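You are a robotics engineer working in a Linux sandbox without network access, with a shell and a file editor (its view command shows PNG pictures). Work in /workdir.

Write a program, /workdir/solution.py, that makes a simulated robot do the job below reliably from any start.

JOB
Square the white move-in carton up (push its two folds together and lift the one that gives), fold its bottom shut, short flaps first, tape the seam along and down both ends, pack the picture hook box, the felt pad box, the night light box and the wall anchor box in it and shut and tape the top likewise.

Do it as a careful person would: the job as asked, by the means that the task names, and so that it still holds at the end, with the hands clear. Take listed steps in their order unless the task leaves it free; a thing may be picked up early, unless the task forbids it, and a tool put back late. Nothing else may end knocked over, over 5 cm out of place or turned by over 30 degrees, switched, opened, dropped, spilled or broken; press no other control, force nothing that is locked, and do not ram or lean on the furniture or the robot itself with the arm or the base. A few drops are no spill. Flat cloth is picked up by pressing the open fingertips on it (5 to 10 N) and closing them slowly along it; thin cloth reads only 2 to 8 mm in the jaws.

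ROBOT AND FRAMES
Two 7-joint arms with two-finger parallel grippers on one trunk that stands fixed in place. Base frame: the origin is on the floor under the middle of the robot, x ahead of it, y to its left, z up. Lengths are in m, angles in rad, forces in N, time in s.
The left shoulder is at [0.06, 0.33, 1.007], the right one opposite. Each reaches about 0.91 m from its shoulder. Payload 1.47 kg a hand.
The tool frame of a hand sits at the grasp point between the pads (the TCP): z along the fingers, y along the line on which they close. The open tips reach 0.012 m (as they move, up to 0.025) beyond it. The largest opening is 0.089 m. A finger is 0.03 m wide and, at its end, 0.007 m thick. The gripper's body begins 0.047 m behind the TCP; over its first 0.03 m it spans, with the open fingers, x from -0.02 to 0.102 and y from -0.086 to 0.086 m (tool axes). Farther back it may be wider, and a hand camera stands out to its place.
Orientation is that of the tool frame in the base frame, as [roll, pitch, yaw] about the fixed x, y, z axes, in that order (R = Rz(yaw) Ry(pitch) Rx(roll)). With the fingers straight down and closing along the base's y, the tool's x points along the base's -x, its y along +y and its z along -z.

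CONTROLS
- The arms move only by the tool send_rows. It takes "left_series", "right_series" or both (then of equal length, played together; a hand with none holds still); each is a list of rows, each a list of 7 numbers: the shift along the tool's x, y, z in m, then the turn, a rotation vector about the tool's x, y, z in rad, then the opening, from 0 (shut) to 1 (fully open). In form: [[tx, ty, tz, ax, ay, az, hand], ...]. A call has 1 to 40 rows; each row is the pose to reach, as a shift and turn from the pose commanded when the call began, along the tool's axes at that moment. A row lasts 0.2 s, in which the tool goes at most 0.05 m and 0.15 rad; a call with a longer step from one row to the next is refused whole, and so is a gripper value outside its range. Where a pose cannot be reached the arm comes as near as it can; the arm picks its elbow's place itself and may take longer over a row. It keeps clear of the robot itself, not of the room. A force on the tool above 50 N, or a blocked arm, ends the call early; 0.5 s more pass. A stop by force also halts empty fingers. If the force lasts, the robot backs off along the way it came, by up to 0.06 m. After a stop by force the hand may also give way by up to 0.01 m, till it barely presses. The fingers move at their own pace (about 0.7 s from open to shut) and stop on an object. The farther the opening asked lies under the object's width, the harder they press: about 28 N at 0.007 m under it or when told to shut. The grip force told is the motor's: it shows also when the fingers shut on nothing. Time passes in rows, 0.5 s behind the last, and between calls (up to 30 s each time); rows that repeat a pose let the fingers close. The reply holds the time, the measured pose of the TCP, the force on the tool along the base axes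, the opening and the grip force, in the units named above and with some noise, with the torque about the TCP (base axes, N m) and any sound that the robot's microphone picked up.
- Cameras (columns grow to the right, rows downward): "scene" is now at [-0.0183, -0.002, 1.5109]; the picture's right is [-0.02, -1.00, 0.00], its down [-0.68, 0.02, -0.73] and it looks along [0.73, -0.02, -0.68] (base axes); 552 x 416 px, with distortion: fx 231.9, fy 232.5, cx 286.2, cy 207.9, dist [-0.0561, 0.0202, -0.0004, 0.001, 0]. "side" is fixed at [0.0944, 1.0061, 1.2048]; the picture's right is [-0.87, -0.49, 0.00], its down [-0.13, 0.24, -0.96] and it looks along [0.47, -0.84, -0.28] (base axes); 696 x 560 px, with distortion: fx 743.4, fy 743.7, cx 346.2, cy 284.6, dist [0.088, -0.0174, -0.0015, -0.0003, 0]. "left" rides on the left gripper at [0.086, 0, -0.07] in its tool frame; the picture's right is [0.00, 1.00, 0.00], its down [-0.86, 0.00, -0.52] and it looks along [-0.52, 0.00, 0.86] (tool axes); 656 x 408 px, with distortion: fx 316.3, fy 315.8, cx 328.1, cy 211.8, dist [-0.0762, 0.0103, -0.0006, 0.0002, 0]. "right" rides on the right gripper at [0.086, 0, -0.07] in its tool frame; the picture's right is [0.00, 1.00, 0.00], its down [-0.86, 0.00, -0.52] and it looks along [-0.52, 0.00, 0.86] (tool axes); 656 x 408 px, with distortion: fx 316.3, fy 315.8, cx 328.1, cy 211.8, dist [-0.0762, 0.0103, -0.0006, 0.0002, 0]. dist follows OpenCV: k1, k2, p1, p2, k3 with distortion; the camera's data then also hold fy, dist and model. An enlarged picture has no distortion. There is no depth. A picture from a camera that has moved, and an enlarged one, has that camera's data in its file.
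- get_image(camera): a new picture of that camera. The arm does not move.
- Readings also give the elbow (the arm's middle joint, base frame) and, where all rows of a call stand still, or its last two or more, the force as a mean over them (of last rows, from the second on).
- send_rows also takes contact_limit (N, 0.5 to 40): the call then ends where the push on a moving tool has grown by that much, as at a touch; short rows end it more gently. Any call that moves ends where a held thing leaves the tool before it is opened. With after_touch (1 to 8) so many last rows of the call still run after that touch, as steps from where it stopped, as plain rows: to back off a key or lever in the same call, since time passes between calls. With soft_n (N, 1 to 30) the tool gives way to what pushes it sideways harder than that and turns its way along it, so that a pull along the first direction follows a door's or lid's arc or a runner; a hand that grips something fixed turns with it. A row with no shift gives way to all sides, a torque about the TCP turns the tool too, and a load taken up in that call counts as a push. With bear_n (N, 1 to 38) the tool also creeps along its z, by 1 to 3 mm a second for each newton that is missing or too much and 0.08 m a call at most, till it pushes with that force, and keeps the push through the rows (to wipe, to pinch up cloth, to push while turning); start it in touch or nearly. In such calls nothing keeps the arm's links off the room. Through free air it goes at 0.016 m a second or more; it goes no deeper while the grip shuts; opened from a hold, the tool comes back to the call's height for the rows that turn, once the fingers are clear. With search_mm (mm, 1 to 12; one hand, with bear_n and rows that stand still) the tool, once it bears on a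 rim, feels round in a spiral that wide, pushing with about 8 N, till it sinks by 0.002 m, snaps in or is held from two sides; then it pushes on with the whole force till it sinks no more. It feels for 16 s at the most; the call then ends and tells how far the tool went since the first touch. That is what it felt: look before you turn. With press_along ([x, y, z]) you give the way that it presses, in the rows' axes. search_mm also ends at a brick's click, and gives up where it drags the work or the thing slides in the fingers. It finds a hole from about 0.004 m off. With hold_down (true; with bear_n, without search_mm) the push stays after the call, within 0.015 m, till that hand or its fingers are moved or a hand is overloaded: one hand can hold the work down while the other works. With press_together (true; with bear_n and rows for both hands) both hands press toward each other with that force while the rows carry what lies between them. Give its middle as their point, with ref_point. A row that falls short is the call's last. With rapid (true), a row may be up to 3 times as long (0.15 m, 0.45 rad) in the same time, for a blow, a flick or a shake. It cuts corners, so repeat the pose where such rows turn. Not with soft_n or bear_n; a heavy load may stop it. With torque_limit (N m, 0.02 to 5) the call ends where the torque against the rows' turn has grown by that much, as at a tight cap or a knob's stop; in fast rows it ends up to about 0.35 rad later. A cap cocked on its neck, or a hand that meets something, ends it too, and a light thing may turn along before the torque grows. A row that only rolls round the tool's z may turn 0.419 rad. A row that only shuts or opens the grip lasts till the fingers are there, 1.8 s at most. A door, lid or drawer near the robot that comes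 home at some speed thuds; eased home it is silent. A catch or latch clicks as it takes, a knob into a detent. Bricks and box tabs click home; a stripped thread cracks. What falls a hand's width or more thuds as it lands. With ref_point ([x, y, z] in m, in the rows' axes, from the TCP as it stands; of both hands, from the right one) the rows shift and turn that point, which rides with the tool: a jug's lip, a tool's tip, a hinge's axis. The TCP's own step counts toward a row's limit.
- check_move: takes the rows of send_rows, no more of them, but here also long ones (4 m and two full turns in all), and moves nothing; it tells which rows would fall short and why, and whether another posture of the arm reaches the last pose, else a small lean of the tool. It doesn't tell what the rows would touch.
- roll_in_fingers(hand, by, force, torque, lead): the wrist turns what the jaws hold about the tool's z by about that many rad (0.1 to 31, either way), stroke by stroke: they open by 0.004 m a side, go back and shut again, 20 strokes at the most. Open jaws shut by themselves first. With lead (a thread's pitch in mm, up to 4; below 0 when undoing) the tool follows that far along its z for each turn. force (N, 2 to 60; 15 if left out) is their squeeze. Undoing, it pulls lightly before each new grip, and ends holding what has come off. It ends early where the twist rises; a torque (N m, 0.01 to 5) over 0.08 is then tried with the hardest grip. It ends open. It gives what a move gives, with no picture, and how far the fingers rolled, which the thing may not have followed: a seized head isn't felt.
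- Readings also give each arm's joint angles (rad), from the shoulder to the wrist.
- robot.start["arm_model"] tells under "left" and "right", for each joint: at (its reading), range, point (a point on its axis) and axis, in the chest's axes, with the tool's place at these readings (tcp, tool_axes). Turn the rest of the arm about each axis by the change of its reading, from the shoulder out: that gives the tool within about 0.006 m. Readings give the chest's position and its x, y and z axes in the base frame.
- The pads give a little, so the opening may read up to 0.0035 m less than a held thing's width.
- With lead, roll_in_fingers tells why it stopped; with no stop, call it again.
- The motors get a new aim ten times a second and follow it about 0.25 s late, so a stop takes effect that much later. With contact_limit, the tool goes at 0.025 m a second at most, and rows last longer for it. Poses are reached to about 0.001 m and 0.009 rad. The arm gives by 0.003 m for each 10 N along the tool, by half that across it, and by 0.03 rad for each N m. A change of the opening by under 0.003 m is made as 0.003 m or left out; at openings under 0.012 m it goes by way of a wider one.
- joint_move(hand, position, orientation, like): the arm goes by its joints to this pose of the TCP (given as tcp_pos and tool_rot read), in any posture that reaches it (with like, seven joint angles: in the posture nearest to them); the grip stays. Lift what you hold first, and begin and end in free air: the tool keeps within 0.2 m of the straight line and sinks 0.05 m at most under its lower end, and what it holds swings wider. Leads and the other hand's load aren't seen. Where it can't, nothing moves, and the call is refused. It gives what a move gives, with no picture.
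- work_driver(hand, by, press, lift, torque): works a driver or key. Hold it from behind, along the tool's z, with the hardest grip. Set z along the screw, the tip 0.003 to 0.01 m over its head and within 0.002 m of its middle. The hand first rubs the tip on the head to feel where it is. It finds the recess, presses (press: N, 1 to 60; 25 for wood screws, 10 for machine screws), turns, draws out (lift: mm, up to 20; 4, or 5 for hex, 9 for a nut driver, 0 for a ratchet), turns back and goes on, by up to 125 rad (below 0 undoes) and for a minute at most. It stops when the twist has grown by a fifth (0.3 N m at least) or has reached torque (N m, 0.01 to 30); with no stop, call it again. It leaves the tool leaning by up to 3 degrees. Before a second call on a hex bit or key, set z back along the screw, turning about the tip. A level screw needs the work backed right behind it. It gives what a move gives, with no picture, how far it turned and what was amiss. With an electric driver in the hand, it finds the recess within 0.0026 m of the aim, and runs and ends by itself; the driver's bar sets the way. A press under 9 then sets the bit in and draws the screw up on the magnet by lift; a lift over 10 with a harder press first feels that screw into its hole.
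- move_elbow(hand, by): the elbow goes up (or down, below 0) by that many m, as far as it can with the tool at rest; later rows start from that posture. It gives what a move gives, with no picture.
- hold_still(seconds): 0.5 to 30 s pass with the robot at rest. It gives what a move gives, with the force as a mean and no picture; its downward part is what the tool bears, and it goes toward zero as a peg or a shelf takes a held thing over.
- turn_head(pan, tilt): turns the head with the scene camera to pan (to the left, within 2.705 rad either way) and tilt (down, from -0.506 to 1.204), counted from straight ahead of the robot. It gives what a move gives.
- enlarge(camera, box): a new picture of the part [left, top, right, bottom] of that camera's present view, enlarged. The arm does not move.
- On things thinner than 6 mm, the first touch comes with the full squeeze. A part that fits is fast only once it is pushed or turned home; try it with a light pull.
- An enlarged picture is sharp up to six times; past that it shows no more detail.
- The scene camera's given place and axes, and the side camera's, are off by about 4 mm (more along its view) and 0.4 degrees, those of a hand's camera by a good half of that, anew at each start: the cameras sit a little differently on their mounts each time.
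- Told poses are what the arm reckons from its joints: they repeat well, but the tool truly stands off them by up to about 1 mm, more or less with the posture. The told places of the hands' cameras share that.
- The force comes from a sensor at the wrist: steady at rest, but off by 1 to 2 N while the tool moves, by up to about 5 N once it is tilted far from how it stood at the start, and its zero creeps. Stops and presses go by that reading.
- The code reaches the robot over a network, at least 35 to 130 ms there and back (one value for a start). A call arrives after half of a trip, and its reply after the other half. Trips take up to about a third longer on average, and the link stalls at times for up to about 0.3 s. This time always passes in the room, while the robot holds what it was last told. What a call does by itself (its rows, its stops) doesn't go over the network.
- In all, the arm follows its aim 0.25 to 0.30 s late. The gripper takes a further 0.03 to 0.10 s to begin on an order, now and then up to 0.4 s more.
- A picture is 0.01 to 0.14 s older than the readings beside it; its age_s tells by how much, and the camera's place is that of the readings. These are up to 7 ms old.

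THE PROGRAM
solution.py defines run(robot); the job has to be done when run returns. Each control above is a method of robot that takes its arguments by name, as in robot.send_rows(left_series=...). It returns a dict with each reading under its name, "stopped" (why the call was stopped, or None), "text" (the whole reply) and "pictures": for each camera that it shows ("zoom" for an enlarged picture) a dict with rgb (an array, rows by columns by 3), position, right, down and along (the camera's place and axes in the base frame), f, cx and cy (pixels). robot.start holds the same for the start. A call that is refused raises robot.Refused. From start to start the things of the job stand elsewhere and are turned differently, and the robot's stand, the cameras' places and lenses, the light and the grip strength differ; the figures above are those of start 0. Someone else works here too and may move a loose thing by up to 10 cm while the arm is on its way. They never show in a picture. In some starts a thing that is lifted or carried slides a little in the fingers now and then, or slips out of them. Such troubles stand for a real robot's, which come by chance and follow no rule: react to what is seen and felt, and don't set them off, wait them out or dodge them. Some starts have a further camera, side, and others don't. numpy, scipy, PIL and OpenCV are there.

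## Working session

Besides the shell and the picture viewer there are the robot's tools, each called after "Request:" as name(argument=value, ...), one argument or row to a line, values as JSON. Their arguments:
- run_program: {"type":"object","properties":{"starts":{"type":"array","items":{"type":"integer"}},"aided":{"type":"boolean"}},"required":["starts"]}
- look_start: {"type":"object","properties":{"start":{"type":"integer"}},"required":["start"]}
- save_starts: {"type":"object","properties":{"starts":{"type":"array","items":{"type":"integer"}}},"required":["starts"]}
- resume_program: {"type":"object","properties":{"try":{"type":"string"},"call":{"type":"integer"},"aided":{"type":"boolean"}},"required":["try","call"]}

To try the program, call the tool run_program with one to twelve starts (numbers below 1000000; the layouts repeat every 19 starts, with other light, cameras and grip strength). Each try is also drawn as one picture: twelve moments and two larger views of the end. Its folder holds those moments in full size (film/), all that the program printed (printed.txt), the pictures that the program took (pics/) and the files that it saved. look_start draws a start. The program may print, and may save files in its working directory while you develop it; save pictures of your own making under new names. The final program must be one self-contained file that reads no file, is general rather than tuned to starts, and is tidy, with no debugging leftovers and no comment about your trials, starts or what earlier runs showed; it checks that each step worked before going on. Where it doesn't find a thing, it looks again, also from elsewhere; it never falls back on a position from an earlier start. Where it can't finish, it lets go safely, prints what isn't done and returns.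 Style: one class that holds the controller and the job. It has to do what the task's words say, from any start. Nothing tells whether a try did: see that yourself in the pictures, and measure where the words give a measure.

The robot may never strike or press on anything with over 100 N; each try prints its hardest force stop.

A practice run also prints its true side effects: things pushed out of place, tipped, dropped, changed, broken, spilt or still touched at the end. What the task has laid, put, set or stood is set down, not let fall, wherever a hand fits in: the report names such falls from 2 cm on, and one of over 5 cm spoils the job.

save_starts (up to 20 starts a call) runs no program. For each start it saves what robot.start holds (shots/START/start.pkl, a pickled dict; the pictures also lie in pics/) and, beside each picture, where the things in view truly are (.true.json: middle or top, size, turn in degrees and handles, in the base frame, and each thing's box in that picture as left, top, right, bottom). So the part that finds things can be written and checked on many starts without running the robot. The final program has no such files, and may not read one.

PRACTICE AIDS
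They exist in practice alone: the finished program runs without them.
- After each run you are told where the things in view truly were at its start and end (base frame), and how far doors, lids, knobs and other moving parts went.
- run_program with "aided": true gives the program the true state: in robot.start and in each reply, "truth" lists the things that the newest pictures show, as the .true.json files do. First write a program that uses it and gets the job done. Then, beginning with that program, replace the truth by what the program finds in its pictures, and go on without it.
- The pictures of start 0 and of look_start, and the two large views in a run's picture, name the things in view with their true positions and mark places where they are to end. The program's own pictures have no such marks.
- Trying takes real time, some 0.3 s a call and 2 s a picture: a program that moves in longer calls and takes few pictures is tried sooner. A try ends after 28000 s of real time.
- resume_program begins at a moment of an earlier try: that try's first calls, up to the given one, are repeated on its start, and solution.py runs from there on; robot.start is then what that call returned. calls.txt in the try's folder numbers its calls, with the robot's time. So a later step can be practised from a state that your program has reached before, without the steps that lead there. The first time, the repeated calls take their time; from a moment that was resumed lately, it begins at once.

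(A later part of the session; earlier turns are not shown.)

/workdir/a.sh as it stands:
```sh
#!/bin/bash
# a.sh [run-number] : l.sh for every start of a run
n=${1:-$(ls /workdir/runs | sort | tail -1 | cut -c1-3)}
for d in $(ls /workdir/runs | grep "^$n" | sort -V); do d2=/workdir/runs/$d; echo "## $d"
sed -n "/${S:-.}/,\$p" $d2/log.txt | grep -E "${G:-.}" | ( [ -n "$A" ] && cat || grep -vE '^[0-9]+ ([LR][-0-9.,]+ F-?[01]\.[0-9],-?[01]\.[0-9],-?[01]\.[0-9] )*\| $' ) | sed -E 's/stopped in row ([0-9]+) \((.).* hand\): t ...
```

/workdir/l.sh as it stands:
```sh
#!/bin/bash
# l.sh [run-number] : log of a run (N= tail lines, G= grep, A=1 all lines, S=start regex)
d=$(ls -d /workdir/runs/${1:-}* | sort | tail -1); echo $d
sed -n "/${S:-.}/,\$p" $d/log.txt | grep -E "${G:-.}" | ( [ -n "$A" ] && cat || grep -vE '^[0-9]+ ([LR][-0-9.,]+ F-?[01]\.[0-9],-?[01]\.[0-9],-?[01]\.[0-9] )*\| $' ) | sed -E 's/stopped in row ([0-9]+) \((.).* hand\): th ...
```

```bash
cd /workdir; cat dry.py | head -120
```

```text
# dry run of the dev solution.py on a kinematic fake robot: python3 dry.py [starts]
import os,sys,pickle,json,glob,inspect,tempfile
os.chdir(tempfile.mkdtemp()); G={}
exec(compile(open('/workdir/solution.py').read(),'solution.py','exec'),G); globals().update({k:v for k,v in G.items() if k!='print'})
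def truth(n):
    T={}
    for f in glob.glob('/workdir/shots/%d/pics/*.true.json'%n):
        d=json.load(open(f)); d=d if isinstance(d,list) else d.get('things',d)
        for t in d: T[t['name']]=t
    return T
class Fake:
    class Refused(Exception): pass
    def __init__(s,n):
        s.start=pickle.load(open('/workdir/shots/%d/start.pkl'%n,'rb')); s.r=dict(s.start); s.worst={}; s.calls=0
    def rep(s,**k): s.calls+=1; return dict(s.r,text='heard rip snap',stopped=None,**k)
    def send_rows(s,**a):
        for h in HANDS:
            rows=a.get(h+'_series')
            if not rows: continue
            assert len(rows)<=40
            at=np.array(s.r[h+'_tcp_pos']); R=Rotation.from_euler('xyz',s.r[h+'_tool_rot']); last=np.zeros(6)
            for r in rows:
                assert np.linalg.norm(r[:3]-last[:3])<=.0501; last=np.array(r[:6])
                p=Pose(at+R.apply(r[:3]),(R*Rotation.from_rotvec(r[3:6])).as_matrix()); sp=float(spare_reach(h,p))
                if sp<0:
                    key=next(f.function for f in inspect.stack()[1:] if f.function not in('call','send','move','go','nudge','travel','play','roll','hover','touch'))+'.'+h[0]; s.worst[key]=min(s.worst.get(key,(1,)),(round(sp,3),round(float(p.at[2]),2)))
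            s.r[h+'_tcp_pos']=p.at; s.r[h+'_tool_rot']=Rotation.from_matrix(p.axes).as_euler('xyz'); s.r[h+'_finger_force']=20
            s.r[h+'_width']=r[6]*OPEN+.005 if r[6]>0.01 else 0.023
            tw=swing_twist(p.axes)[1]; tw=LEAST_TWIST[h]+(tw-LEAST_TWIST[h])%360
            s.r[h+'_joint angles']=[0]*6+[SIDES[h]*math.radians(tw-bearing(p.at-SHOULDERS[h]))]
        return s.rep()
    def hold_still(s,**a): return s.rep()
    turn_head=hold_still
    def get_image(s,camera,**a): return s.rep(pictures={camera:s.start['pictures'][camera]})
    enlarge=get_image
def play(n):
    T=truth(n); rob=Fake(n); G['fit_edges']=lambda p,e,g,*a:(g,0.9)
    def tp(name): t=T[name]; return Place(*t['centre'][:2],t['yaw'])
    class J(G['Dev']):
        def force(s,h): return np.array([0.,9,-2.5])
        def press(s,*a,**k): return True
        def touch(s,h,by,newtons=2.0): s.nudge(h,by*(1 if newtons==4 else .5)); return newtons!=4
        def find_flat(s): return FL
        def find_gun(s): return GU
        def find_box(s,box): return s.aside.get(box) or tp(box.name)
        def put_aside(s,h):
            b=s.held[h]; super().put_aside(h); s.aside[b]=s.lastspot; rob.worst['aside '+b.name[:4]+h[0]]=tuple(np.round(s.lastspot,2).tolist())
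        def best_spot(s,wish,yaws,zones,foot,poses,swept=None,butt=None):
            r=s.lastspot=super().best_spot(wish,yaws,zones,foot,poses,swept,butt)
            if butt is not None and os.environ.get('V'): print('   ',np.round(r,2),'room %.3f foot %.3f butt %.2f'%(s.room(placed(r,zones)[None])[0],placed(r,foot)[:,0].min()-s.table_edge,np.linalg.norm(placed(r,butt)-SHOULDERS['right'])),np.round([1000*spare_reach(h,p) for h,p in poses(r)]).astype(int))
            return r
        def find_tube(s): s.k=getattr(s,'k',0)+1; return 2 if s.k==1 else 86
        def find_carton(s,m,*f,**k): s.flaps=f[0]; return s.carton
        def check_tape(s): pass
        def find_slip(s): return np.zeros(2)
        def stays_put(s): return True
        def find_shape(s,sh): pass
        def lies_inside(s,*a): return True
        def save(s,name): pass
        def map_table(s,flat=None):
            taken=np.zeros(MAP_SHAPE,np.uint8)
            def put(pl,l,w): a,c=local(pl,MAP); taken[(abs(a)<l/2)&(abs(c)<w/2)]=1
            put(Place(*np.mean([T[b.name]['centre'][:2] for b in BOXES],0),T[BOXES[0].name]['yaw']),.2,.23); put(Place(*point(GU,-.035)[:2],GU.yaw),.31,.09)
            if flat: super().map_table(flat)
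            put(Place(PLAC[n]+.2,-.2,0),.4,.45)
            if not flat: put(s.carton,.26,.3)
            s.clearance=MAP_CELL*(cv2.distanceTransform(1-taken,cv2.DIST_L2,5)-cv2.distanceTransform(taken,cv2.DIST_L2,5))
    FL,GU=LAY[n]; J.aside={}; j=J(rob)
    for _,steps in j.stages():
        for st in steps:
            st()
            if getattr(st,'__name__','') in('swing_round','turn_upright'): rob.worst[st.__name__[:2]]=tuple(np.round(j.carton,2).tolist())
    print(n,rob.calls,' '.join('%s=%s'%kv for kv in rob.worst.items()).replace(', ',','))
PLAC=dict(enumerate([.89,.8,.92,.88,.83,.92,.91,.85,.91,.9,.84,.84,.88,.85,.89,.91,.88,.85,.92]))
if not os.path.exists('/workdir/lay.pkl'):
    LAY={}
    GUNS=[(.78,-.60,0),(.67,-.6,0),(.76,-.58,0),(.72,-.66,0),(.7,-.58,-6),(.76,-.62,0),(.7,-.5,15),(.68,-.53,8),(.79,-.52,12),(.63,-.56,8),(.73,-.63,0),(.63,-.62,2),(.68,-.63,0),(.72,-.55,18),(.75,-.6,3),(.77,-.69,0),(.78,-.52,22),(.67,-.51,24),(.79,-.52,7)]
    for n in range(19):
        T=truth(n); t=T['white move-in carton inside']; b=T['white move-in carton back wall'] if 'white move-in carton back wall' in T else None
        y=t['yaw']; pl=Place(*t['top'][:2],y); LAY[n]=(tuple([*point(pl,.075,.045)[:2],y]),GUNS[n])
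    pickle.dump(LAY,open('/workdir/lay.pkl','wb'))
LAY={n:(Place(*a),Place(*b)) for n,(a,b) in pickle.load(open('/workdir/lay.pkl','rb')).items()}
for n in map(int,sys.argv[1:] or range(19)): play(n)
```

```bash
cd /workdir && for d in runs/086* runs/087*; do echo "$d: $(cat $d/printed.txt | tr '\n' '|' | cut -c1-220)"; done; sed -n '195,215p' runs/087_start85/calls.txt | cut -c1-200; cat src/z_dev.py
```

```text
runs/086_start66: The carton is packed and taped.|
runs/086_start67: The carton is packed and taped.|
runs/086_start68: The carton is packed and taped.|
runs/086_start69: Trouble: the tape gun has slipped in the right hand|Trouble: the tape gun is not to be seen|Trouble: the tape gun is not to be seen|Trouble: the tape gun is not to be seen|Trouble: the tape gun is not to be seen|Trouble:
runs/086_start70: The carton is packed and taped.|
runs/086_start71: The carton is packed and taped.|
runs/086_start72: The carton is packed and taped.|
runs/086_start73: The carton is packed and taped.|
runs/086_start74: The carton is packed and taped.|
runs/086_start75: The carton is packed and taped.|
runs/086_start76: The carton is packed and taped.|
runs/086_start77: The carton is packed and taped.|
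runs/087_start78: Trouble: the gun's roller does not meet the carton|The carton is packed and taped.|
runs/087_start79: The carton is packed and taped.|
runs/087_start80: The carton is packed and taped.|
runs/087_start81: The carton is packed and taped.|
runs/087_start82: The carton is packed and taped.|
runs/087_start83: The carton is packed and taped.|
runs/087_start84: The carton is packed and taped.|
runs/087_start85: Trouble: the tape gun has slipped in the right hand|Trouble: the tape gun is not to be seen|Trouble: the tape gun is not to be seen|Trouble: the tape gun is not to be seen|Trouble: the tape gun is not to be seen|Trouble:
runs/087_start86: The carton is packed and taped.|
runs/087_start87: Trouble: the tape does not lie all along the seam|The carton is packed and taped.|
runs/087_start88: The carton is packed and taped.|
runs/087_start92: The carton is packed and taped.|
195 379.7 s send_rows
196 380.9 s send_rows
197 382.1 s send_rows
198 384.5 s send_rows
199 385.7 s send_rows
200 386.7 s send_rows
201 389.1 s send_rows
202 391.1 s send_rows
203 396.3 s send_rows
204 397.5 s send_rows
205 399.1 s joint_move
206 403.6 s send_rows
207 406.2 s hold_still
208 407.2 s send_rows
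209 409.0 s send_rows
210 413.6 s send_rows
211 413.6 s enlarge
212 413.7 s enlarge
213 413.9 s enlarge
214 419.3 s send_rows
215 420.3 s send_rows


import pickle, json, time, traceback, os
from PIL import Image
np.set_printoptions(precision=4, suppress=True, linewidth=220)
LOG = open('log.txt', 'w')
def log(*a): LOG.write(' '.join(map(str, a)) + '\n'); LOG.flush()
def P(p): return '(%.4f,%.4f,%.1f)' % tuple(p) if p is not None else None
_fit = fit_edges
FITS = []
def fit_edges(picture, edges, guess, shift, turn):
    t = time.time(); r = _fit(picture, edges, guess, shift, turn)
    im = np.ascontiguousarray(picture['rgb']).copy()
    for a, b in edges:
        for k in np.linspace(0, 1, max(2, int(np.linalg.norm(b - a) / 0.008))):
            u = project(picture, placed(r[0], a + (b - a) * k)); cv2.circle(im, (int(u[0] * 16), int(u[1] * 16)), 14, (255, 0, 255), -1, cv2.LINE_AA, 4)
    FITS.append(1); Image.fromarray(im).save('fit_%03d.png' % len(FITS))
    log('  fit', len(FITS), P(guess), '->', P(r[0]), 'seen %.2f' % r[1], '%.1fs' % (time.time() - t))
    return r
class Dev(CartonJob):
    def __init__(s, robot):
        s.lastf = {h: 0 for h in HANDS}; s.n = 0; s.T = {}; s.said = {}
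        super().__init__(robot); s.truth(robot.start)
    def truth(s, r):
        s.cur = {t['name'].replace('white move-in carton', 'C').strip(): t for t in r.get('truth') or []}
        s.T.update(s.cur)
    def state(s):
        o = []
        for n, t in sorted(s.cur.items()):
            if 'now' in t:
                if n.endswith(('back wall', 'right wall')): continue
                k = ''.join(w[0] if w != 'back' else 'k' for w in n.split()[1:]); v = '%d' % round(t['now'])
            elif 'gun' in n and s.held['right']:
                p = s.pose('right'); A = np.diag([1, -1, -1]) @ s.first_hold.axes @ p.axes.T; c = A @ (np.array(t['centre']) - p.at); h = A @ (np.array(t['centre']) - t['handles'][0])
                k = 'inhand'; v = '%d,%d,%d/%d' % (*np.round(c * 500) * 2, round(math.degrees(math.atan2(h[2], h[0]))))
            elif 'centre' in t: k = n.split()[-2 if 'box' in n else -1][:4]; v = '%s/%d/%d' % (','.join('%.3f' % x for x in t['centre']), t.get('yaw', 0), t.get('tilt', 0))
            else: continue
            if s.said.get(k, '0') != v: o.append(k + '=' + v); s.said[k] = v
        return ' '.join(o)
    def call(s, control, **a):
        r = super().call(control, **a); s.n += 1; s.truth(r)
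        if 'left_tcp_pos' in r and control not in ('enlarge', 'get_image'):
            hs = [h for h in HANDS if h + '_series' in a or a.get('hand') == h or np.linalg.norm(s.force(h) - s.lastf[h]) > 2.5]
            for h in hs: s.lastf[h] = s.force(h)
            extra = [l[:150] for l in r['text'].split('\n') if not l.startswith(('clock', 'left_', 'right_', 'chest', 'head', 'left joints', 'right joints', 'stops so far'))]
            extra = ['TOUCH' if 'as much as was asked' in e else e for e in extra]
            if control == 'joint_move': extra.append('JOINTMOVE')
            for h in hs:
                q = r[h + '_joint angles']
                if abs(q[4]) > 1.9 or q[5] < 0.45 or os.environ.get('Q') or getattr(s, 'showq', 0): extra.append('Q' + h[0].upper() + ','.join('%.1f' % x for x in q))
            log(s.n, *['%s%s F%s%s' % (h[0].upper(), ','.join('%.3f' % x for x in r[h + '_tcp_pos']), ','.join('%.1f' % x for x in s.force(h)), ' w%.4f' % r[h + '_width'] if r[h + '_finger_force'] > 3 and r[h + '_width'] > 0.001 else '') for h in hs], *extra, '|', s.state())
        else:
            st = s.state()
            if st: log(s.n, control, '|', st)
        return r
    def withdraw(s):
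        log('  where', *[l.split(', in ')[-1] + ':' + l.split('line ')[1].split(',')[0] for l in traceback.format_exc().split('\n') if 'File' in l]); s.save('trouble%d' % s.n); super().withdraw()
    def correct_sight(s, seen, true):
        super().correct_sight(seen, true); log('  sight', true - seen, s.sight_error)
    def err(s, place):
        t = s.cur.get('C'); lw = s.T.get('C left wall', {}).get('now', 90); err = ''
        if t and t.get('tilt', 0) > 80 and 'centre' in t:
            yaw = wrap(t['yaw'], 180); up = t['centre'][2] < 0.83; off = heading(t['yaw'] + (-lw if up else lw)) * 0.075
            c = np.array(t['centre']) + off; a, b = local(Place(c[0], c[1], yaw), point(place)); err = 'ERR %.0f,%.0f,%.1f' % (a * 1000, b * 1000, wrap(place.yaw - yaw, 180))
        return 'lw=%d ' % lw + err
    def find_shape(s, shapes):
        name = super().find_shape(shapes); log('  found', str(name).replace('None', '-').replace(' ', ''), P(s.carton), s.err(s.carton)); return name
    def glimpse(s, shape, shift, turn):
        r = super().glimpse(shape, shift, turn)
        if turn: log('  note glimpse', P(r), s.err(r) if r else '')
        return r
    def stays_put(s):
        r = super().stays_put()
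        if not r: log('  note MOVED?')
        return r
    def find_slip(s):
        r = super().find_slip()
        if s.held['right']: log('  note slip', np.round((r - s.first_slip) * [1000, 57.3], 1))
        else: log('  note pitch %.0f grip %.1f' % (math.degrees(math.acos(min(1, -s.first_hold.axes[2, 2]))), s.reply['right_finger_force']))
        return r
    def fit_box(s, *a):
        r = super().fit_box(*a); s.lastbox = r[0]; return r
    def note(s, *a): log('  note', *a)
    def best_spot(s, wish, yaws, zones, foot, poses, swept=None, butt=None):
        r = super().best_spot(wish, yaws, zones, foot, poses, swept, butt)
        if butt is not None: log('  note butt %.3f' % np.linalg.norm(placed(r, butt) - SHOULDERS['right']))
        log('  spot', P(wish), '->', P(r), 'room %.3f foot %.3f reach' % (s.room(placed(r, zones)[None])[0], placed(r, foot)[:, 0].min() - s.table_edge), np.round([spare_reach(h, p) for h, p in poses(r)], 3))
        im = np.repeat(np.clip(128 + s.clearance * 1500, 0, 255).astype(np.uint8)[..., None], 3, 2); im[s.clearance < 0] = (200, 0, 0)
        for q in ((placed(r, zones)[:, :2] - MAP_CORNER) / MAP_CELL).astype(int): im[q[0], q[1]] = (0, 0, 255)
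        im[int((s.table_edge - MAP_CORNER[0]) / MAP_CELL)] = (0, 255, 0)
        Image.fromarray(im[::-1, ::-1]).save('spot_%03d.png' % s.n)
        return r
    def save(s, name):
        d = {k: v for k, v in s.__dict__.items() if k != 'robot' and not callable(v)}
        pickle.dump(json.loads('{}') or freeze(d), open('state_%s.pkl' % name, 'wb')); log('=== %s call %d t=%.0f carton %s' % (name, s.n, s.reply['clock'], P(s.carton)), *[h[0].upper() + ','.join('%.1f' % q for q in s.reply[h + '_joint angles']) for h in HANDS])
    def load(s, path):
        s.__dict__.update(thaw(pickle.load(open(path, 'rb')))); s.reply = dict(s.reply, **{k: v for k, v in s.robot.start.items() if k.startswith(('left_', 'right_'))}); s.said = {}
    def snap(s, at, radius=0.25): s.look_at(np.array(at, float), radius)
def freeze(o):
    if o is GUN: return {'__gun': 1}
    if isinstance(o, (Pose, Place, Box, Shape)): return {'__nt': type(o).__name__, 'v': [freeze(x) for x in o]}
    if isinstance(o, dict): return {k: freeze(v) for k, v in o.items()}
    if isinstance(o, (list, tuple)): return type(o)(freeze(x) for x in o)
    return o
def thaw(o):
    if isinstance(o, dict) and '__gun' in o: return GUN
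    if isinstance(o, dict): return globals()[o['__nt']](*[thaw(x) for x in o['v']]) if '__nt' in o else {k: thaw(v) for k, v in o.items()}
    if isinstance(o, (list, tuple)): return type(o)(thaw(x) for x in o)
    return o
def print(*a): log('!!', *a)
def run(robot):
    j = Dev(robot)
    if STATE: j.load(STATE)
    todo = [s for _, steps in j.stages() for s in steps]
    steps = []
    for s in STEPS:
        m = re.fullmatch(r'(\d*):(\d*)(!?)', s)
        steps += [(i, todo[i], m.group(3)) for i in range(int(m.group(1) or 0), int(m.group(2) or len(todo)))] if m else [(None, s, '!')]
    try:
        for k, (i, step, once) in enumerate(steps):
            if i is None:
                j.save('x%d' % k); exec(step if '(' in step else 'j.%s()' % step, dict(globals(), j=j))
            else:
                j.save('s%02d' % i); step() if once else j.attempt(step)
        j.save('end')
    except Exception:
        log(*[l.strip()[-70:] for l in traceback.format_exc().split('\n')[1:] if 'File' in l][2:], traceback.format_exc().split('\n')[-2]); j.save('fail')
        if j.carton: j.snap(point(j.carton, z=0.85), 0.35)
```

```bash
cd /workdir && G='inhand|=== s0[67]|=== s13|=== end|snap|note slip|note pitch' W=170 ./a.sh 080 | head -120; sed -n '195,215p' runs/086_start69/calls.txt | cut -c1-200; grep -n hold_still runs/086_start69/calls.txt
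```

```text
## 080_start24
=== s06 call 89 t=220 carton (0.6335,-0.1480,-14.5) L0.2,0.4,0.7,1.5,-0.4,1.0,-2.4 R-0.2,0.6,0.6,1.3,-0.3,1.1,0.7
  note pitch 0 grip 24.9
124 enlarge | inhand=42,-16,8/0
125 R0.665,-0.420,0.975 F2.3,3.0,3.8 w0.0220 | inhand=42,-18,6/-1
126 R0.784,-0.312,0.985 F2.1,3.5,3.6 w0.0220 | inhand=42,-18,8/0
127 get_image | inhand=42,-18,8/-1
  note slip [-1.3 -0.4]
128 R0.804,-0.204,1.042 F2.0,3.4,3.8 w0.0220 | inhand=42,-18,6/0
  note slip [-1.  -0.6]
130 R0.800,-0.202,1.043 F2.3,3.1,3.5 w0.0220 | inhand=42,-18,6/-1
131 R0.795,-0.202,1.043 F0.0,-0.3,0.0 w0.0220 | inhand=42,-18,8/0
134 R0.781,-0.198,1.043 F-2.1,0.1,0.2 w0.0220 | inhand=42,-18,6/-1
135 R0.780,-0.197,1.043 F-3.0,0.6,0.3 w0.0220 | inhand=42,-18,8/0
139 R0.773,-0.195,1.110 F-2.5,0.6,-1.7 w0.0220 heard: rip, rip | inhand=42,-18,6/0
140 R0.761,-0.192,1.127 F-0.1,-0.1,0.0 w0.0220 | inhand=42,-18,8/0
145 R0.760,-0.191,1.117 F-0.1,-0.1,0.1 w0.0220 | inhand=42,-18,8/-1
146 R0.760,-0.191,1.116 F-0.1,-0.3,0.0 w0.0220 | inhand=42,-18,6/-1
147 R0.760,-0.191,1.114 F0.1,-0.2,-0.9 w0.0220 | inhand=42,-18,8/-1
149 R0.761,-0.191,1.114 F-0.5,0.0,-6.7 w0.0220 | inhand=42,-18,6/-1
150 R0.748,-0.187,1.114 F-1.3,-0.1,-8.3 w0.0220 heard: rip | inhand=42,-18,8/0
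151 R0.747,-0.187,1.114 F-1.2,-0.3,-6.3 w0.0220 | inhand=42,-18,6/-1
152 R0.747,-0.188,1.114 F-0.3,-0.5,-3.2 w0.0220 | inhand=42,-18,8/0
155 R0.700,-0.173,1.114 F-1.0,0.1,-7.1 w0.0220 heard: rip | inhand=42,-18,8/-1
156 L0.575,-0.134,0.960 F-0.2,0.0,0.3 | inhand=42,-18,6/0
157 L0.638,-0.078,0.974 F1.9,0.1,0.2 | ktf=1 inhand=42,-18,8/0
160 L0.639,-0.078,0.940 F2.6,-2.6,-10.1 | ktf=0 inhand=42,-18,6/-1
  note slip [-0.5 -0.6]
163 R0.481,-0.113,1.066 F-1.1,0.3,-8.0 w0.0248 heard: rip, rip, rip, rip | C=0.611,-0.225,0.866/-15/90 ktf=-1 inhand=40,-20,6/-1
164 R0.416,-0.095,1.037 F-0.8,0.1,-4.4 w0.0227 heard: rip | inhand=40,-18,6/-1
165 R0.417,-0.094,1.035 F0.7,-0.1,-6.7 w0.0227 | inhand=42,-18,6/-1
166 R0.383,-0.085,1.034 F-0.4,0.3,-6.9 w0.0227 heard: rip | inhand=42,-18,8/-1
167 R0.363,-0.080,1.030 F-0.5,-0.1,0.1 w0.0220 | inhand=42,-16,8/-1
168 R0.368,-0.081,1.030 F0.0,0.1,0.0 w0.0220 | inhand=42,-16,6/-1
170 L0.639,-0.080,0.940 F2.3,-1.9,-15.9 R0.371,-0.081,1.028 F2.5,-1.1,-0.2 w0.0220 | C=0.612,-0.225,0.866/-15/90 inhand=42,-16,8/-1
171 R0.371,-0.082,1.029 F2.8,-1.2,-0.1 w0.0220 | inhand=42,-16,6/-2
172 R0.372,-0.082,1.029 F3.6,-1.2,-0.5 w0.0220 heard: rip | inhand=42,-16,6/-1
173 R0.373,-0.082,1.028 F4.7,-1.5,-0.7 w0.0220 | ktf=0 inhand=42,-16,6/-2
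174 L0.640,-0.079,0.940 F-0.6,-0.7,-15.1 R0.374,-0.082,1.028 F6.0,-1.6,-0.5 w0.0220 | C=0.613,-0.225,0.866/-14/90 inhand=42,-16,6/-1
176 R0.404,-0.091,1.008 F4.1,-1.3,0.4 w0.0223 | inhand=42,-16,6/-2
178 R0.422,-0.096,1.022 F5.2,-1.3,0.1 w0.0223 heard: snap | 
179 R0.382,-0.086,1.001 F0.1,0.1,0.2 w0.0220 | inhand=42,-16,6/-1
180 L0.631,-0.071,1.043 F-0.9,-0.4,0.7 R0.410,-0.093,1.127 F-0.4,0.4,0.0 w0.0220 | C=0.612,-0.222,0.866/-14/90 ktf=1 inhand=42,-16,6/-2
182 L0.380,0.639,1.079 F-1.5,0.2,-0.5 | inhand=42,-16,6/-1
184 R0.566,-0.505,0.984 F-0.8,-1.0,0.1 w0.0220 | inhand=40,-16,6/-1
185 R0.568,-0.553,0.815 F-1.1,-1.1,-0.2 w0.0220 | inhand=42,-16,6/-1
=== s07 call 192 t=390 carton (0.6400,-0.1495,-14.7) L-0.8,-0.1,-0.0,1.8,-0.0,1.4,-0.8 R-0.9,-0.1,0.1,1.8,0.0,1.4,-0.8
=== s13 call 368 t=760 carton (0.6295,-0.1525,-12.8) L-0.7,-0.1,-0.0,1.8,-0.0,1.4,-0.8 R-0.4,-0.1,-0.3,1.8,-0.0,1.4,-0.7
  note pitch 0 grip 24.8
428 enlarge | inhand=42,-16,10/0
429 R0.659,-0.420,0.974 F2.2,3.0,4.2 w0.0220 | inhand=40,-18,8/-1
  note slip [-0.9 -0.6]
  note slip [-1.4 -0.6]
434 R0.791,-0.204,0.985 F2.0,3.1,3.9 w0.0220 | inhand=40,-18,8/0
435 R0.785,-0.201,0.985 F0.2,-0.3,0.1 w0.0220 | inhand=40,-18,8/-1
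436 R0.781,-0.201,0.986 F0.1,-0.4,0.0 w0.0220 | inhand=40,-18,8/0
439 R0.771,-0.198,0.986 F-3.4,0.6,0.1 w0.0220 | inhand=40,-18,8/-1
440 R0.768,-0.198,0.987 F-5.0,0.6,0.3 w0.0220 heard: rip | inhand=40,-20,8/-1
441 R0.766,-0.197,0.987 F-5.9,1.2,-0.5 w0.0223 | inhand=42,-18,8/-1
442 R0.763,-0.196,1.037 F-1.9,0.7,-2.5 w0.0220 heard: rip, rip | inhand=40,-18,8/-1
444 R0.752,-0.192,1.052 F0.1,-0.3,-0.1 w0.0220 | inhand=42,-18,8/-1
445 R0.752,-0.192,1.050 F0.0,-0.1,-0.1 w0.0220 | inhand=40,-18,8/-1
446 R0.752,-0.192,1.048 F0.3,-0.2,-0.1 w0.0220 | inhand=42,-18,8/-1
450 R0.752,-0.192,1.040 F0.3,-0.1,0.0 w0.0220 | inhand=40,-18,8/0
451 R0.752,-0.192,1.039 F0.1,-0.1,-1.8 w0.0220 | inhand=42,-18,8/0
453 R0.752,-0.192,1.039 F0.0,0.3,-7.0 w0.0220 | inhand=40,-18,8/0
455 R0.738,-0.188,1.039 F-0.6,-0.1,-5.9 w0.0220 | inhand=40,-18,8/-1
456 R0.739,-0.188,1.039 F0.0,0.0,-4.9 w0.0220 | inhand=40,-18,8/0
458 R0.738,-0.188,1.039 F0.0,-0.2,-2.1 w0.0220 | inhand=40,-18,8/-1
461 R0.738,-0.188,1.039 F0.3,0.4,-5.2 w0.0220 | inhand=40,-18,8/0
466 R0.738,-0.188,1.039 F-0.3,0.1,-5.8 w0.0220 | inhand=40,-18,8/-1
  note slip [-0.9 -0.8]
475 R0.472,-0.112,0.991 F-0.2,-0.5,-9.0 w0.0245 heard: rip, rip, rip | inhand=40,-22,8/-1
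476 R0.408,-0.093,0.962 F-0.5,-0.2,-4.8 w0.0223 heard: rip, rip | inhand=40,-18,8/-1 anch=0.606,-0.164,0.790/74/5
479 R0.355,-0.078,0.957 F0.2,-0.1,0.1 w0.0220 QR-0.5,-0.3,0.6,2.9,2.0,1.6,-0.7 | pad=0.603,-0.164,0.760/74/5 inhand=42,-16,8/-1
480 R0.358,-0.079,0.956 F0.3,-0.2,0.1 w0.0220 QR-0.5,-0.2,0.6,2.9,2.0,1.6,-0.7 | inhand=40,-18,8/-1
481 R0.360,-0.079,0.956 F0.3,-0.3,0.2 w0.0220 QR-0.5,-0.2,0.6,2.9,2.0,1.6,-0.7 | inhand=42,-18,8/-1
482 L0.631,-0.077,0.866 F4.0,-3.4,-14.5 R0.362,-0.080,0.956 F3.6,-1.0,-1.2 w0.0220 QR-0.5,-0.2,0.6,2.9,1.9,1.6,-0.7 | ligh=0.680,-0.185,0.800/74/0 inhand=40,-16,8/-1 anch
483 L0.632,-0.077,0.866 F2.0,-2.0,-13.6 R0.364,-0.080,0.955 F4.7,-1.4,-1.1 w0.0220 heard: rip QR-0.5,-0.2,0.6,2.9,1.9,1.6,-0.7 | C=0.607,-0.225,0.792/164/90 pad=0.603,-0.
485 R0.365,-0.081,0.912 F4.5,-1.4,-0.6 w0.0220 heard: rip | C=0.608,-0.225,0.792/164/90 ligh=0.681,-0.185,0.800/74/0 hook=0.673,-0.184,0.764/74/0 inhand=42,-16,8/-1
486 R0.395,-0.089,0.951 F4.8,-1.2,0.4 w0.0220 heard: rip | inhand=42,-18,8/-1 anch=0.608,-0.165,0.790/74/5
488 R0.412,-0.094,0.965 F6.0,-1.0,-0.4 w0.0220 heard: snap | inhand=42,-16,8/-1
489 R0.372,-0.082,0.944 F0.1,-0.3,0.0 w0.0220 QR-0.5,-0.1,0.6,2.9,1.9,1.5,-0.5 | inhand=42,-18,8/-1
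493 R0.562,-0.512,0.921 F0.0,-1.1,0.1 w0.0220 | inhand=40,-18,8/-1
494 R0.568,-0.552,0.813 F-0.2,-1.5,0.7 w0.0220 | inhand=40,-16,8/-1
=== end call 500 t=982 carton (0.6280,-0.1500,-16.0) L-0.8,-0.1,0.0,1.8,-0.0,1.4,-0.8 R-0.6,-0.1,-0.2,1.8,-0.0,1.4,-0.8
## 080_start34
=== s06 call 110 t=266 carton (0.6355,-0.1590,-14.7) L0.2,0.5,0.7,1.4,-0.5,1.0,-2.4 R-0.1,0.5,0.4,1.3,-0.2,1.1,0.6
  note pitch 5 grip 27.8
145 enlarge | inhand=44,-18,6/0
146 R0.667,-0.426,0.974 F-0.5,0.9,4.0 w0.0221 | inhand=44,-18,8/0
147 R0.788,-0.319,0.984 F-0.6,1.2,3.8 w0.0221 | inhand=44,-18,6/-1
  note slip [-1.8 -0.4]
149 R0.805,-0.211,1.042 F-0.4,0.9,3.9 w0.0221 | C=0.658,-0.086,0.866/166/90 inhand=44,-16,8/-1
  note slip [-0.7  0. ]
151 R0.801,-0.210,1.042 F-0.5,0.9,4.0 w0.0221 | C=0.658,-0.086,0.866/166/90 inhand=44,-16,8/0
152 R0.796,-0.209,1.042 F0.4,0.2,-0.1 w0.0221 | inhand=44,-18,8/0
153 R0.791,-0.208,1.042 F0.1,0.1,-0.1 w0.0221 | inhand=44,-18,8/-1
154 R0.787,-0.206,1.042 F-2.4,0.6,0.2 w0.0221 | inhand=44,-18,8/0
155 R0.786,-0.206,1.043 F-2.9,0.8,0.2 w0.0221 | inhand=44,-18,6/-1
156 R0.784,-0.207,1.042 F-3.8,0.8,-0.1 w0.0221 | inhand=44,-18,8/0
157 R0.782,-0.207,1.042 F-4.9,1.1,0.3 w0.0221 | inhand=44,-18,6/-1
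158 R0.780,-0.207,1.042 F-5.8,1.5,-0.4 w0.0221 | inhand=44,-18,8/0
160 R0.766,-0.201,1.127 F0.1,0.4,-0.2 w0.0221 | inhand=44,-16,8/0
161 R0.766,-0.201,1.125 F0.0,0.0,0.0 w0.0221 | inhand=44,-18,8/0
162 R0.766,-0.201,1.123 F0.3,0.5,0.0 w0.0221 | inhand=46,-18,8/0
163 R0.766,-0.201,1.121 F0.2,0.0,-0.2 w0.0221 | inhand=44,-16,8/0
165 R0.766,-0.201,1.117 F0.0,-0.1,-0.1 w0.0221 | inhand=44,-18,8/0
166 R0.766,-0.200,1.117 F0.4,0.0,-3.7 w0.0221 | inhand=44,-16,6/0
167 R0.766,-0.200,1.117 F-0.3,0.4,-6.8 w0.0221 | inhand=44,-16,8/0
168 R0.748,-0.196,1.117 F-0.7,0.0,-8.1 w0.0221 heard: rip | inhand=46,-18,8/0
169 R0.748,-0.196,1.117 F0.0,0.0,-5.3 w0.0221 | inhand=44,-16,8/0
172 R0.700,-0.183,1.117 F-0.5,0.4,-7.2 w0.0221 heard: rip, rip | inhand=44,-18,6/0
173 L0.575,-0.146,0.962 F0.1,0.2,-0.2 | inhand=44,-16,8/0
174 L0.638,-0.087,0.975 F-0.1,0.3,0.1 | inhand=44,-18,6/0
177 L0.638,-0.088,0.941 F3.7,-2.8,-9.9 | inhand=44,-18,8/0
  note slip [-0.6 -0.2]
180 R0.481,-0.128,1.069 F-0.7,0.3,-8.9 w0.0241 heard: rip, rip, rip | C=0.658,-0.088,0.866/166/90 inhand=42,-20,6/-1
181 R0.416,-0.110,1.041 F0.6,0.0,-4.7 w0.0221 heard: rip, rip QR-0.8,-0.6,0.8,2.8,2.0,1.7,-0.3 | inhand=44,-16,6/-1
182 R0.416,-0.110,1.039 F0.8,-0.2,-6.9 w0.0221 QR-0.8,-0.6,0.8,2.8,2.0,1.7,-0.3 | inhand=44,-18,6/-1
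195 393.9 s send_rows
196 394.0 s enlarge
197 394.1 s enlarge
198 394.3 s enlarge
199 398.9 s send_rows
200 399.0 s enlarge
201 400.6 s send_rows
202 401.8 s send_rows
203 403.6 s send_rows
204 408.4 s send_rows
205 410.0 s send_rows
206 413.1 s send_rows
207 415.6 s send_rows
208 421.0 s send_rows
209 423.6 s joint_move
210 423.8 s enlarge
211 428.5 s send_rows
212 428.6 s enlarge
213 430.1 s send_rows
214 432.1 s send_rows
215 433.9 s send_rows
43:43 83.0 s hold_still
79:79 169.7 s hold_still
85:85 187.1 s hold_still
97:97 225.8 s hold_still
192:192 387.7 s hold_still
232:232 484.5 s hold_still
347:347 704.3 s hold_still
358:358 719.8 s hold_still
```

```bash
cd /workdir && cat e.py; G='LEFT-TOOL|left the tool|!!|thud|lift' W=200 N=400 ./a.sh 081 | grep -B2 -A3 -E 'LEFT-TOOL|!!' | head -90
```

```text
def stepwise(j):
    """dev: cut the wall strokes of lay_tape into 4 mm calls"""
    go=j.go
    def slow(hand,*poses,speed=FAST,turn=0.12):
        d=poses[0].at-j.aim[hand].at
        if speed==0.006 and len(poses)==1 and abs(d[2])>0.03 and np.hypot(*d[:2])<0.005:
            a=j.aim[hand]
            for s in np.linspace(0,1,int(abs(d[2])/0.004)+1)[1:]:
                go(hand,poses[0]._replace(at=a.at+d*s),speed=speed); g=joined(j.pose('right'),inverse(j.gun_hold)); log('  note depth %.1f'%(1000*(j.middle+HEIGHT/2+CARD/2-(g.at+g.axes@ROLLER)[2])))
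        else: go(hand,*poses,speed=speed,turn=turn)
    j.go=slow
def shots(j):
    j.park('right'); j.look_around(); t=j.T['red tape gun']; c=np.array(t['centre']); log('  note gun',t); j.snap(c,0.22)
    j.travel({'right':within_reach('right',Pose(c+[-0.07,0,0.19],leaning(-AHEAD,20,AHEAD),0.06))},1.03); j.picture('get_image',camera='right'); j.park('right')
def lifts(j,n):
    j.carton=Place(0.63,-0.15,-14); j.middle=UPRIGHT
    for k in range(n):
        try:
            j.take_gun(); t0=j.reply['clock']; j.carton=Place(0.6,-0.3,-14)
            w=sum(j.gun_way(j.gun,0.145,0.055),[])
            j.go('right',*w,speed=0.025,turn=0.09); j.check_hold()
            for _ in range(3): j.nudge('right',0.002*UP)
            log('  note lift',k,'t=%.1f'%(j.reply['clock']-t0))
            j.put_gun_back()
        except Trouble as t:
            log('!!',t,k,'t=%.1f'%(j.reply['clock']-t0),j.held); j.snap(j.pose('right').at,0.3); j.withdraw(); j.look_around(); g=j.T['red tape gun']; log('  note gun',g['centre'],g.get('yaw'),g.get('tilt'))
            if g.get('tilt',0)>20 or abs(g.get('yaw',0))>60: shots(j); return
def boxlifts(j,n):
    j.carton=Place(0.3,-0.5,0)
    for k in range(n):
        box=BOXES[k%4]
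        try:
            j.carton=Place(0.62,-0.4,0); hand,turn,pitch=j.take_box(box); t0=j.reply['clock']; up=j.aim[hand]; grip=joined(lying_pose(j.lastbox,BOARD),j.box_hold(box,turn,pitch))._replace(gap=None)
            for _ in range(2):
                j.travel({hand:j.packing(Place(0.6,-0.1,-14),box,0.2,15)},0.99); j.wait(2); j.travel({hand:up},0.99)
            j.go(hand,shifted(grip,0.04*UP)); log('  note lift',k,'t=%.1f'%(j.reply['clock']-t0)); j.set_down(hand,grip); j.nudge(hand,0.1*UP); j.park(hand,height=0.98)
        except Trouble as t:
            log('!!',t,k,'t=%.1f'%(j.reply['clock']-t0),j.held); j.withdraw(); j.look_around(); g=j.T[box.name]; log('  note box',g); j.snap(g['centre'],0.12)
  note lift 10 t=12.0
  note lift 11 t=11.3
!! right hand out of reach, approached as far as the arm can: row 7 (row 7: the arm is stretched; short by 0.011 m and 0.035 rad) 12 t=9.2 {'left': None, 'right': Tool(name='tape gun')}
  where lifts:1832 go:553 move:545
  note lift 13 t=13.0
  note lift 14 t=11.8
--
  note lift 5 t=11.5
  note lift 6 t=11.2
133 R0.555,-0.558,0.804 F0.1,0.2,0.5 LEFT-TOOL r | inhand=40,-10,56/8
!! the tape gun has slipped in the right hand 7 t=6.3 {'left': None, 'right': None}
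  where lifts:1832 go:553 move:535 send:515 check_grip:528
  note lift 8 t=11.2
162 R0.559,-0.543,0.852 F0.0,-0.2,0.1 LEFT-TOOL r | C=0.644,-0.223,0.742/-122/0 inhand=68,36,70/7
!! the tape gun has slipped in the right hand 9 t=6.7 {'left': None, 'right': None}
  where lifts:1832 go:553 move:535 send:515 check_grip:528
  note lift 10 t=11.1
  note lift 11 t=11.5
  note lift 12 t=11.1
!! right hand out of reach, approached as far as the arm can: row 5 (row 5: the arm is stretched; short by 0.011 m and 0.052 rad) 13 t=9.0 {'left': None, 'right': Tool(name='tape gun')}
  where lifts:1832 go:553 move:545
  note lift 14 t=11.3
  note lift 15 t=11.4
!! right hand out of reach, approached as far as the arm can: row 5 (row 5: the arm is stretched; short by 0.011 m and 0.052 rad) 16 t=9.5 {'left': None, 'right': Tool(name='tape gun')}
  where lifts:1832 go:553 move:545
  note lift 17 t=11.2
  note lift 18 t=11.6
--
## 081_start5
  note lift 0 t=12.0
!! right hand out of reach, approached as far as the arm can: row 7 (row 7: the arm is stretched; short by 0.012 m and 0.052 rad) 1 t=9.1 {'left': None, 'right': Tool(name='tape gun')}
  where lifts:1832 go:553 move:545
  note lift 2 t=11.7
  note lift 3 t=11.4
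--
  note lift 5 t=12.3
  note lift 6 t=11.9
!! the tape gun hangs askew in the hand 7 t=9.0 {'left': None, 'right': Tool(name='tape gun')}
  where lifts:1832 check_hold:824 find_slip:1762 find_slip:820
  note lift 8 t=11.5
  note lift 9 t=11.6
  note lift 10 t=13.0
!! right hand out of reach, approached as far as the arm can: row 7 (row 7: the arm is stretched; short by 0.011 m and 0.035 rad) 11 t=9.1 {'left': None, 'right': Tool(name='tape gun')}
  where lifts:1832 go:553 move:545
  note lift 12 t=11.6
!! right hand out of reach, approached as far as the arm can: row 7 (row 7: the arm is stretched; short by 0.011 m and 0.052 rad) 13 t=9.1 {'left': None, 'right': Tool(name='tape gun')}
  where lifts:1832 go:553 move:545
  note lift 14 t=11.6
  note lift 15 t=12.2
--
  note lift 18 t=11.5
  note lift 19 t=11.6
344 R0.586,-0.498,1.083 F0.4,-1.3,-0.2 heard: thud LEFT-TOOL r | 
!! the tape gun has slipped in the right hand 19 t=17.3 {'left': None, 'right': None}
  where lifts:1835 put_gun_back:1506 go:553 move:535 send:515 check_grip:528
## 081_start11
  note lift 0 t=12.9
  note lift 1 t=13.3
  note lift 2 t=13.3
!! right hand out of reach, approached as far as the arm can: row 11 (row 11: the arm is stretched; short by 0.011 m and 0.052 rad) 3 t=10.7 {'left': None, 'right': Tool(name='tape gun')}
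  where lifts:1832 go:553 move:545
  note lift 4 t=14.5
  note lift 5 t=13.9
  note lift 6 t=13.3
  note lift 7 t=13.2
!! right hand out of reach, approached as far as the arm can: row 11 (row 11: the arm is stretched; short by 0.011 m and 0.052 rad) 8 t=11.0 {'left': None, 'right': Tool(name='tape gun')}
  where lifts:1832 go:553 move:545
  note lift 9 t=13.0
  note lift 10 t=12.9
!! right hand out of reach, approached as far as the arm can: row 11 (row 11: the arm is stretched; short by 0.012 m and 0.052 rad) 11 t=10.2 {'left': None, 'right': Tool(name='tape gun')}
  where lifts:1832 go:553 move:545
  note lift 12 t=13.4
  note lift 13 t=13.1
--
  note lift 15 t=13.0
  note lift 16 t=12.8
!! right hand out of reach, approached as far as the arm can: row 11 (row 11: the arm is stretched; short by 0.012 m and 0.052 rad) 17 t=11.6 {'left': None, 'right': Tool(name='tape gun')}
  where lifts:1832 go:553 move:545
  note lift 18 t=12.8
!! right hand out of reach, approached as far as the arm can: row 11 (row 11: the arm is stretched; short by 0.011 m and 0.052 rad) 19 t=10.1 {'left': None, 'right': Tool(name='tape gun')}
  where lifts:1832 go:553 move:545
  note lift 20 t=13.0
  note lift 21 t=13.1
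--
  note lift 19 t=11.4
  note lift 20 t=11.3
!! right hand out of reach, approached as far as the arm can: row 7 (row 7: the arm is stretched; short by 0.011 m and 0.035 rad) 21 t=9.0 {'left': None, 'right': Tool(name='tape gun')}
  where lifts:1832 go:553 move:545
  note lift 22 t=11.7
  note lift 23 t=11.5
```

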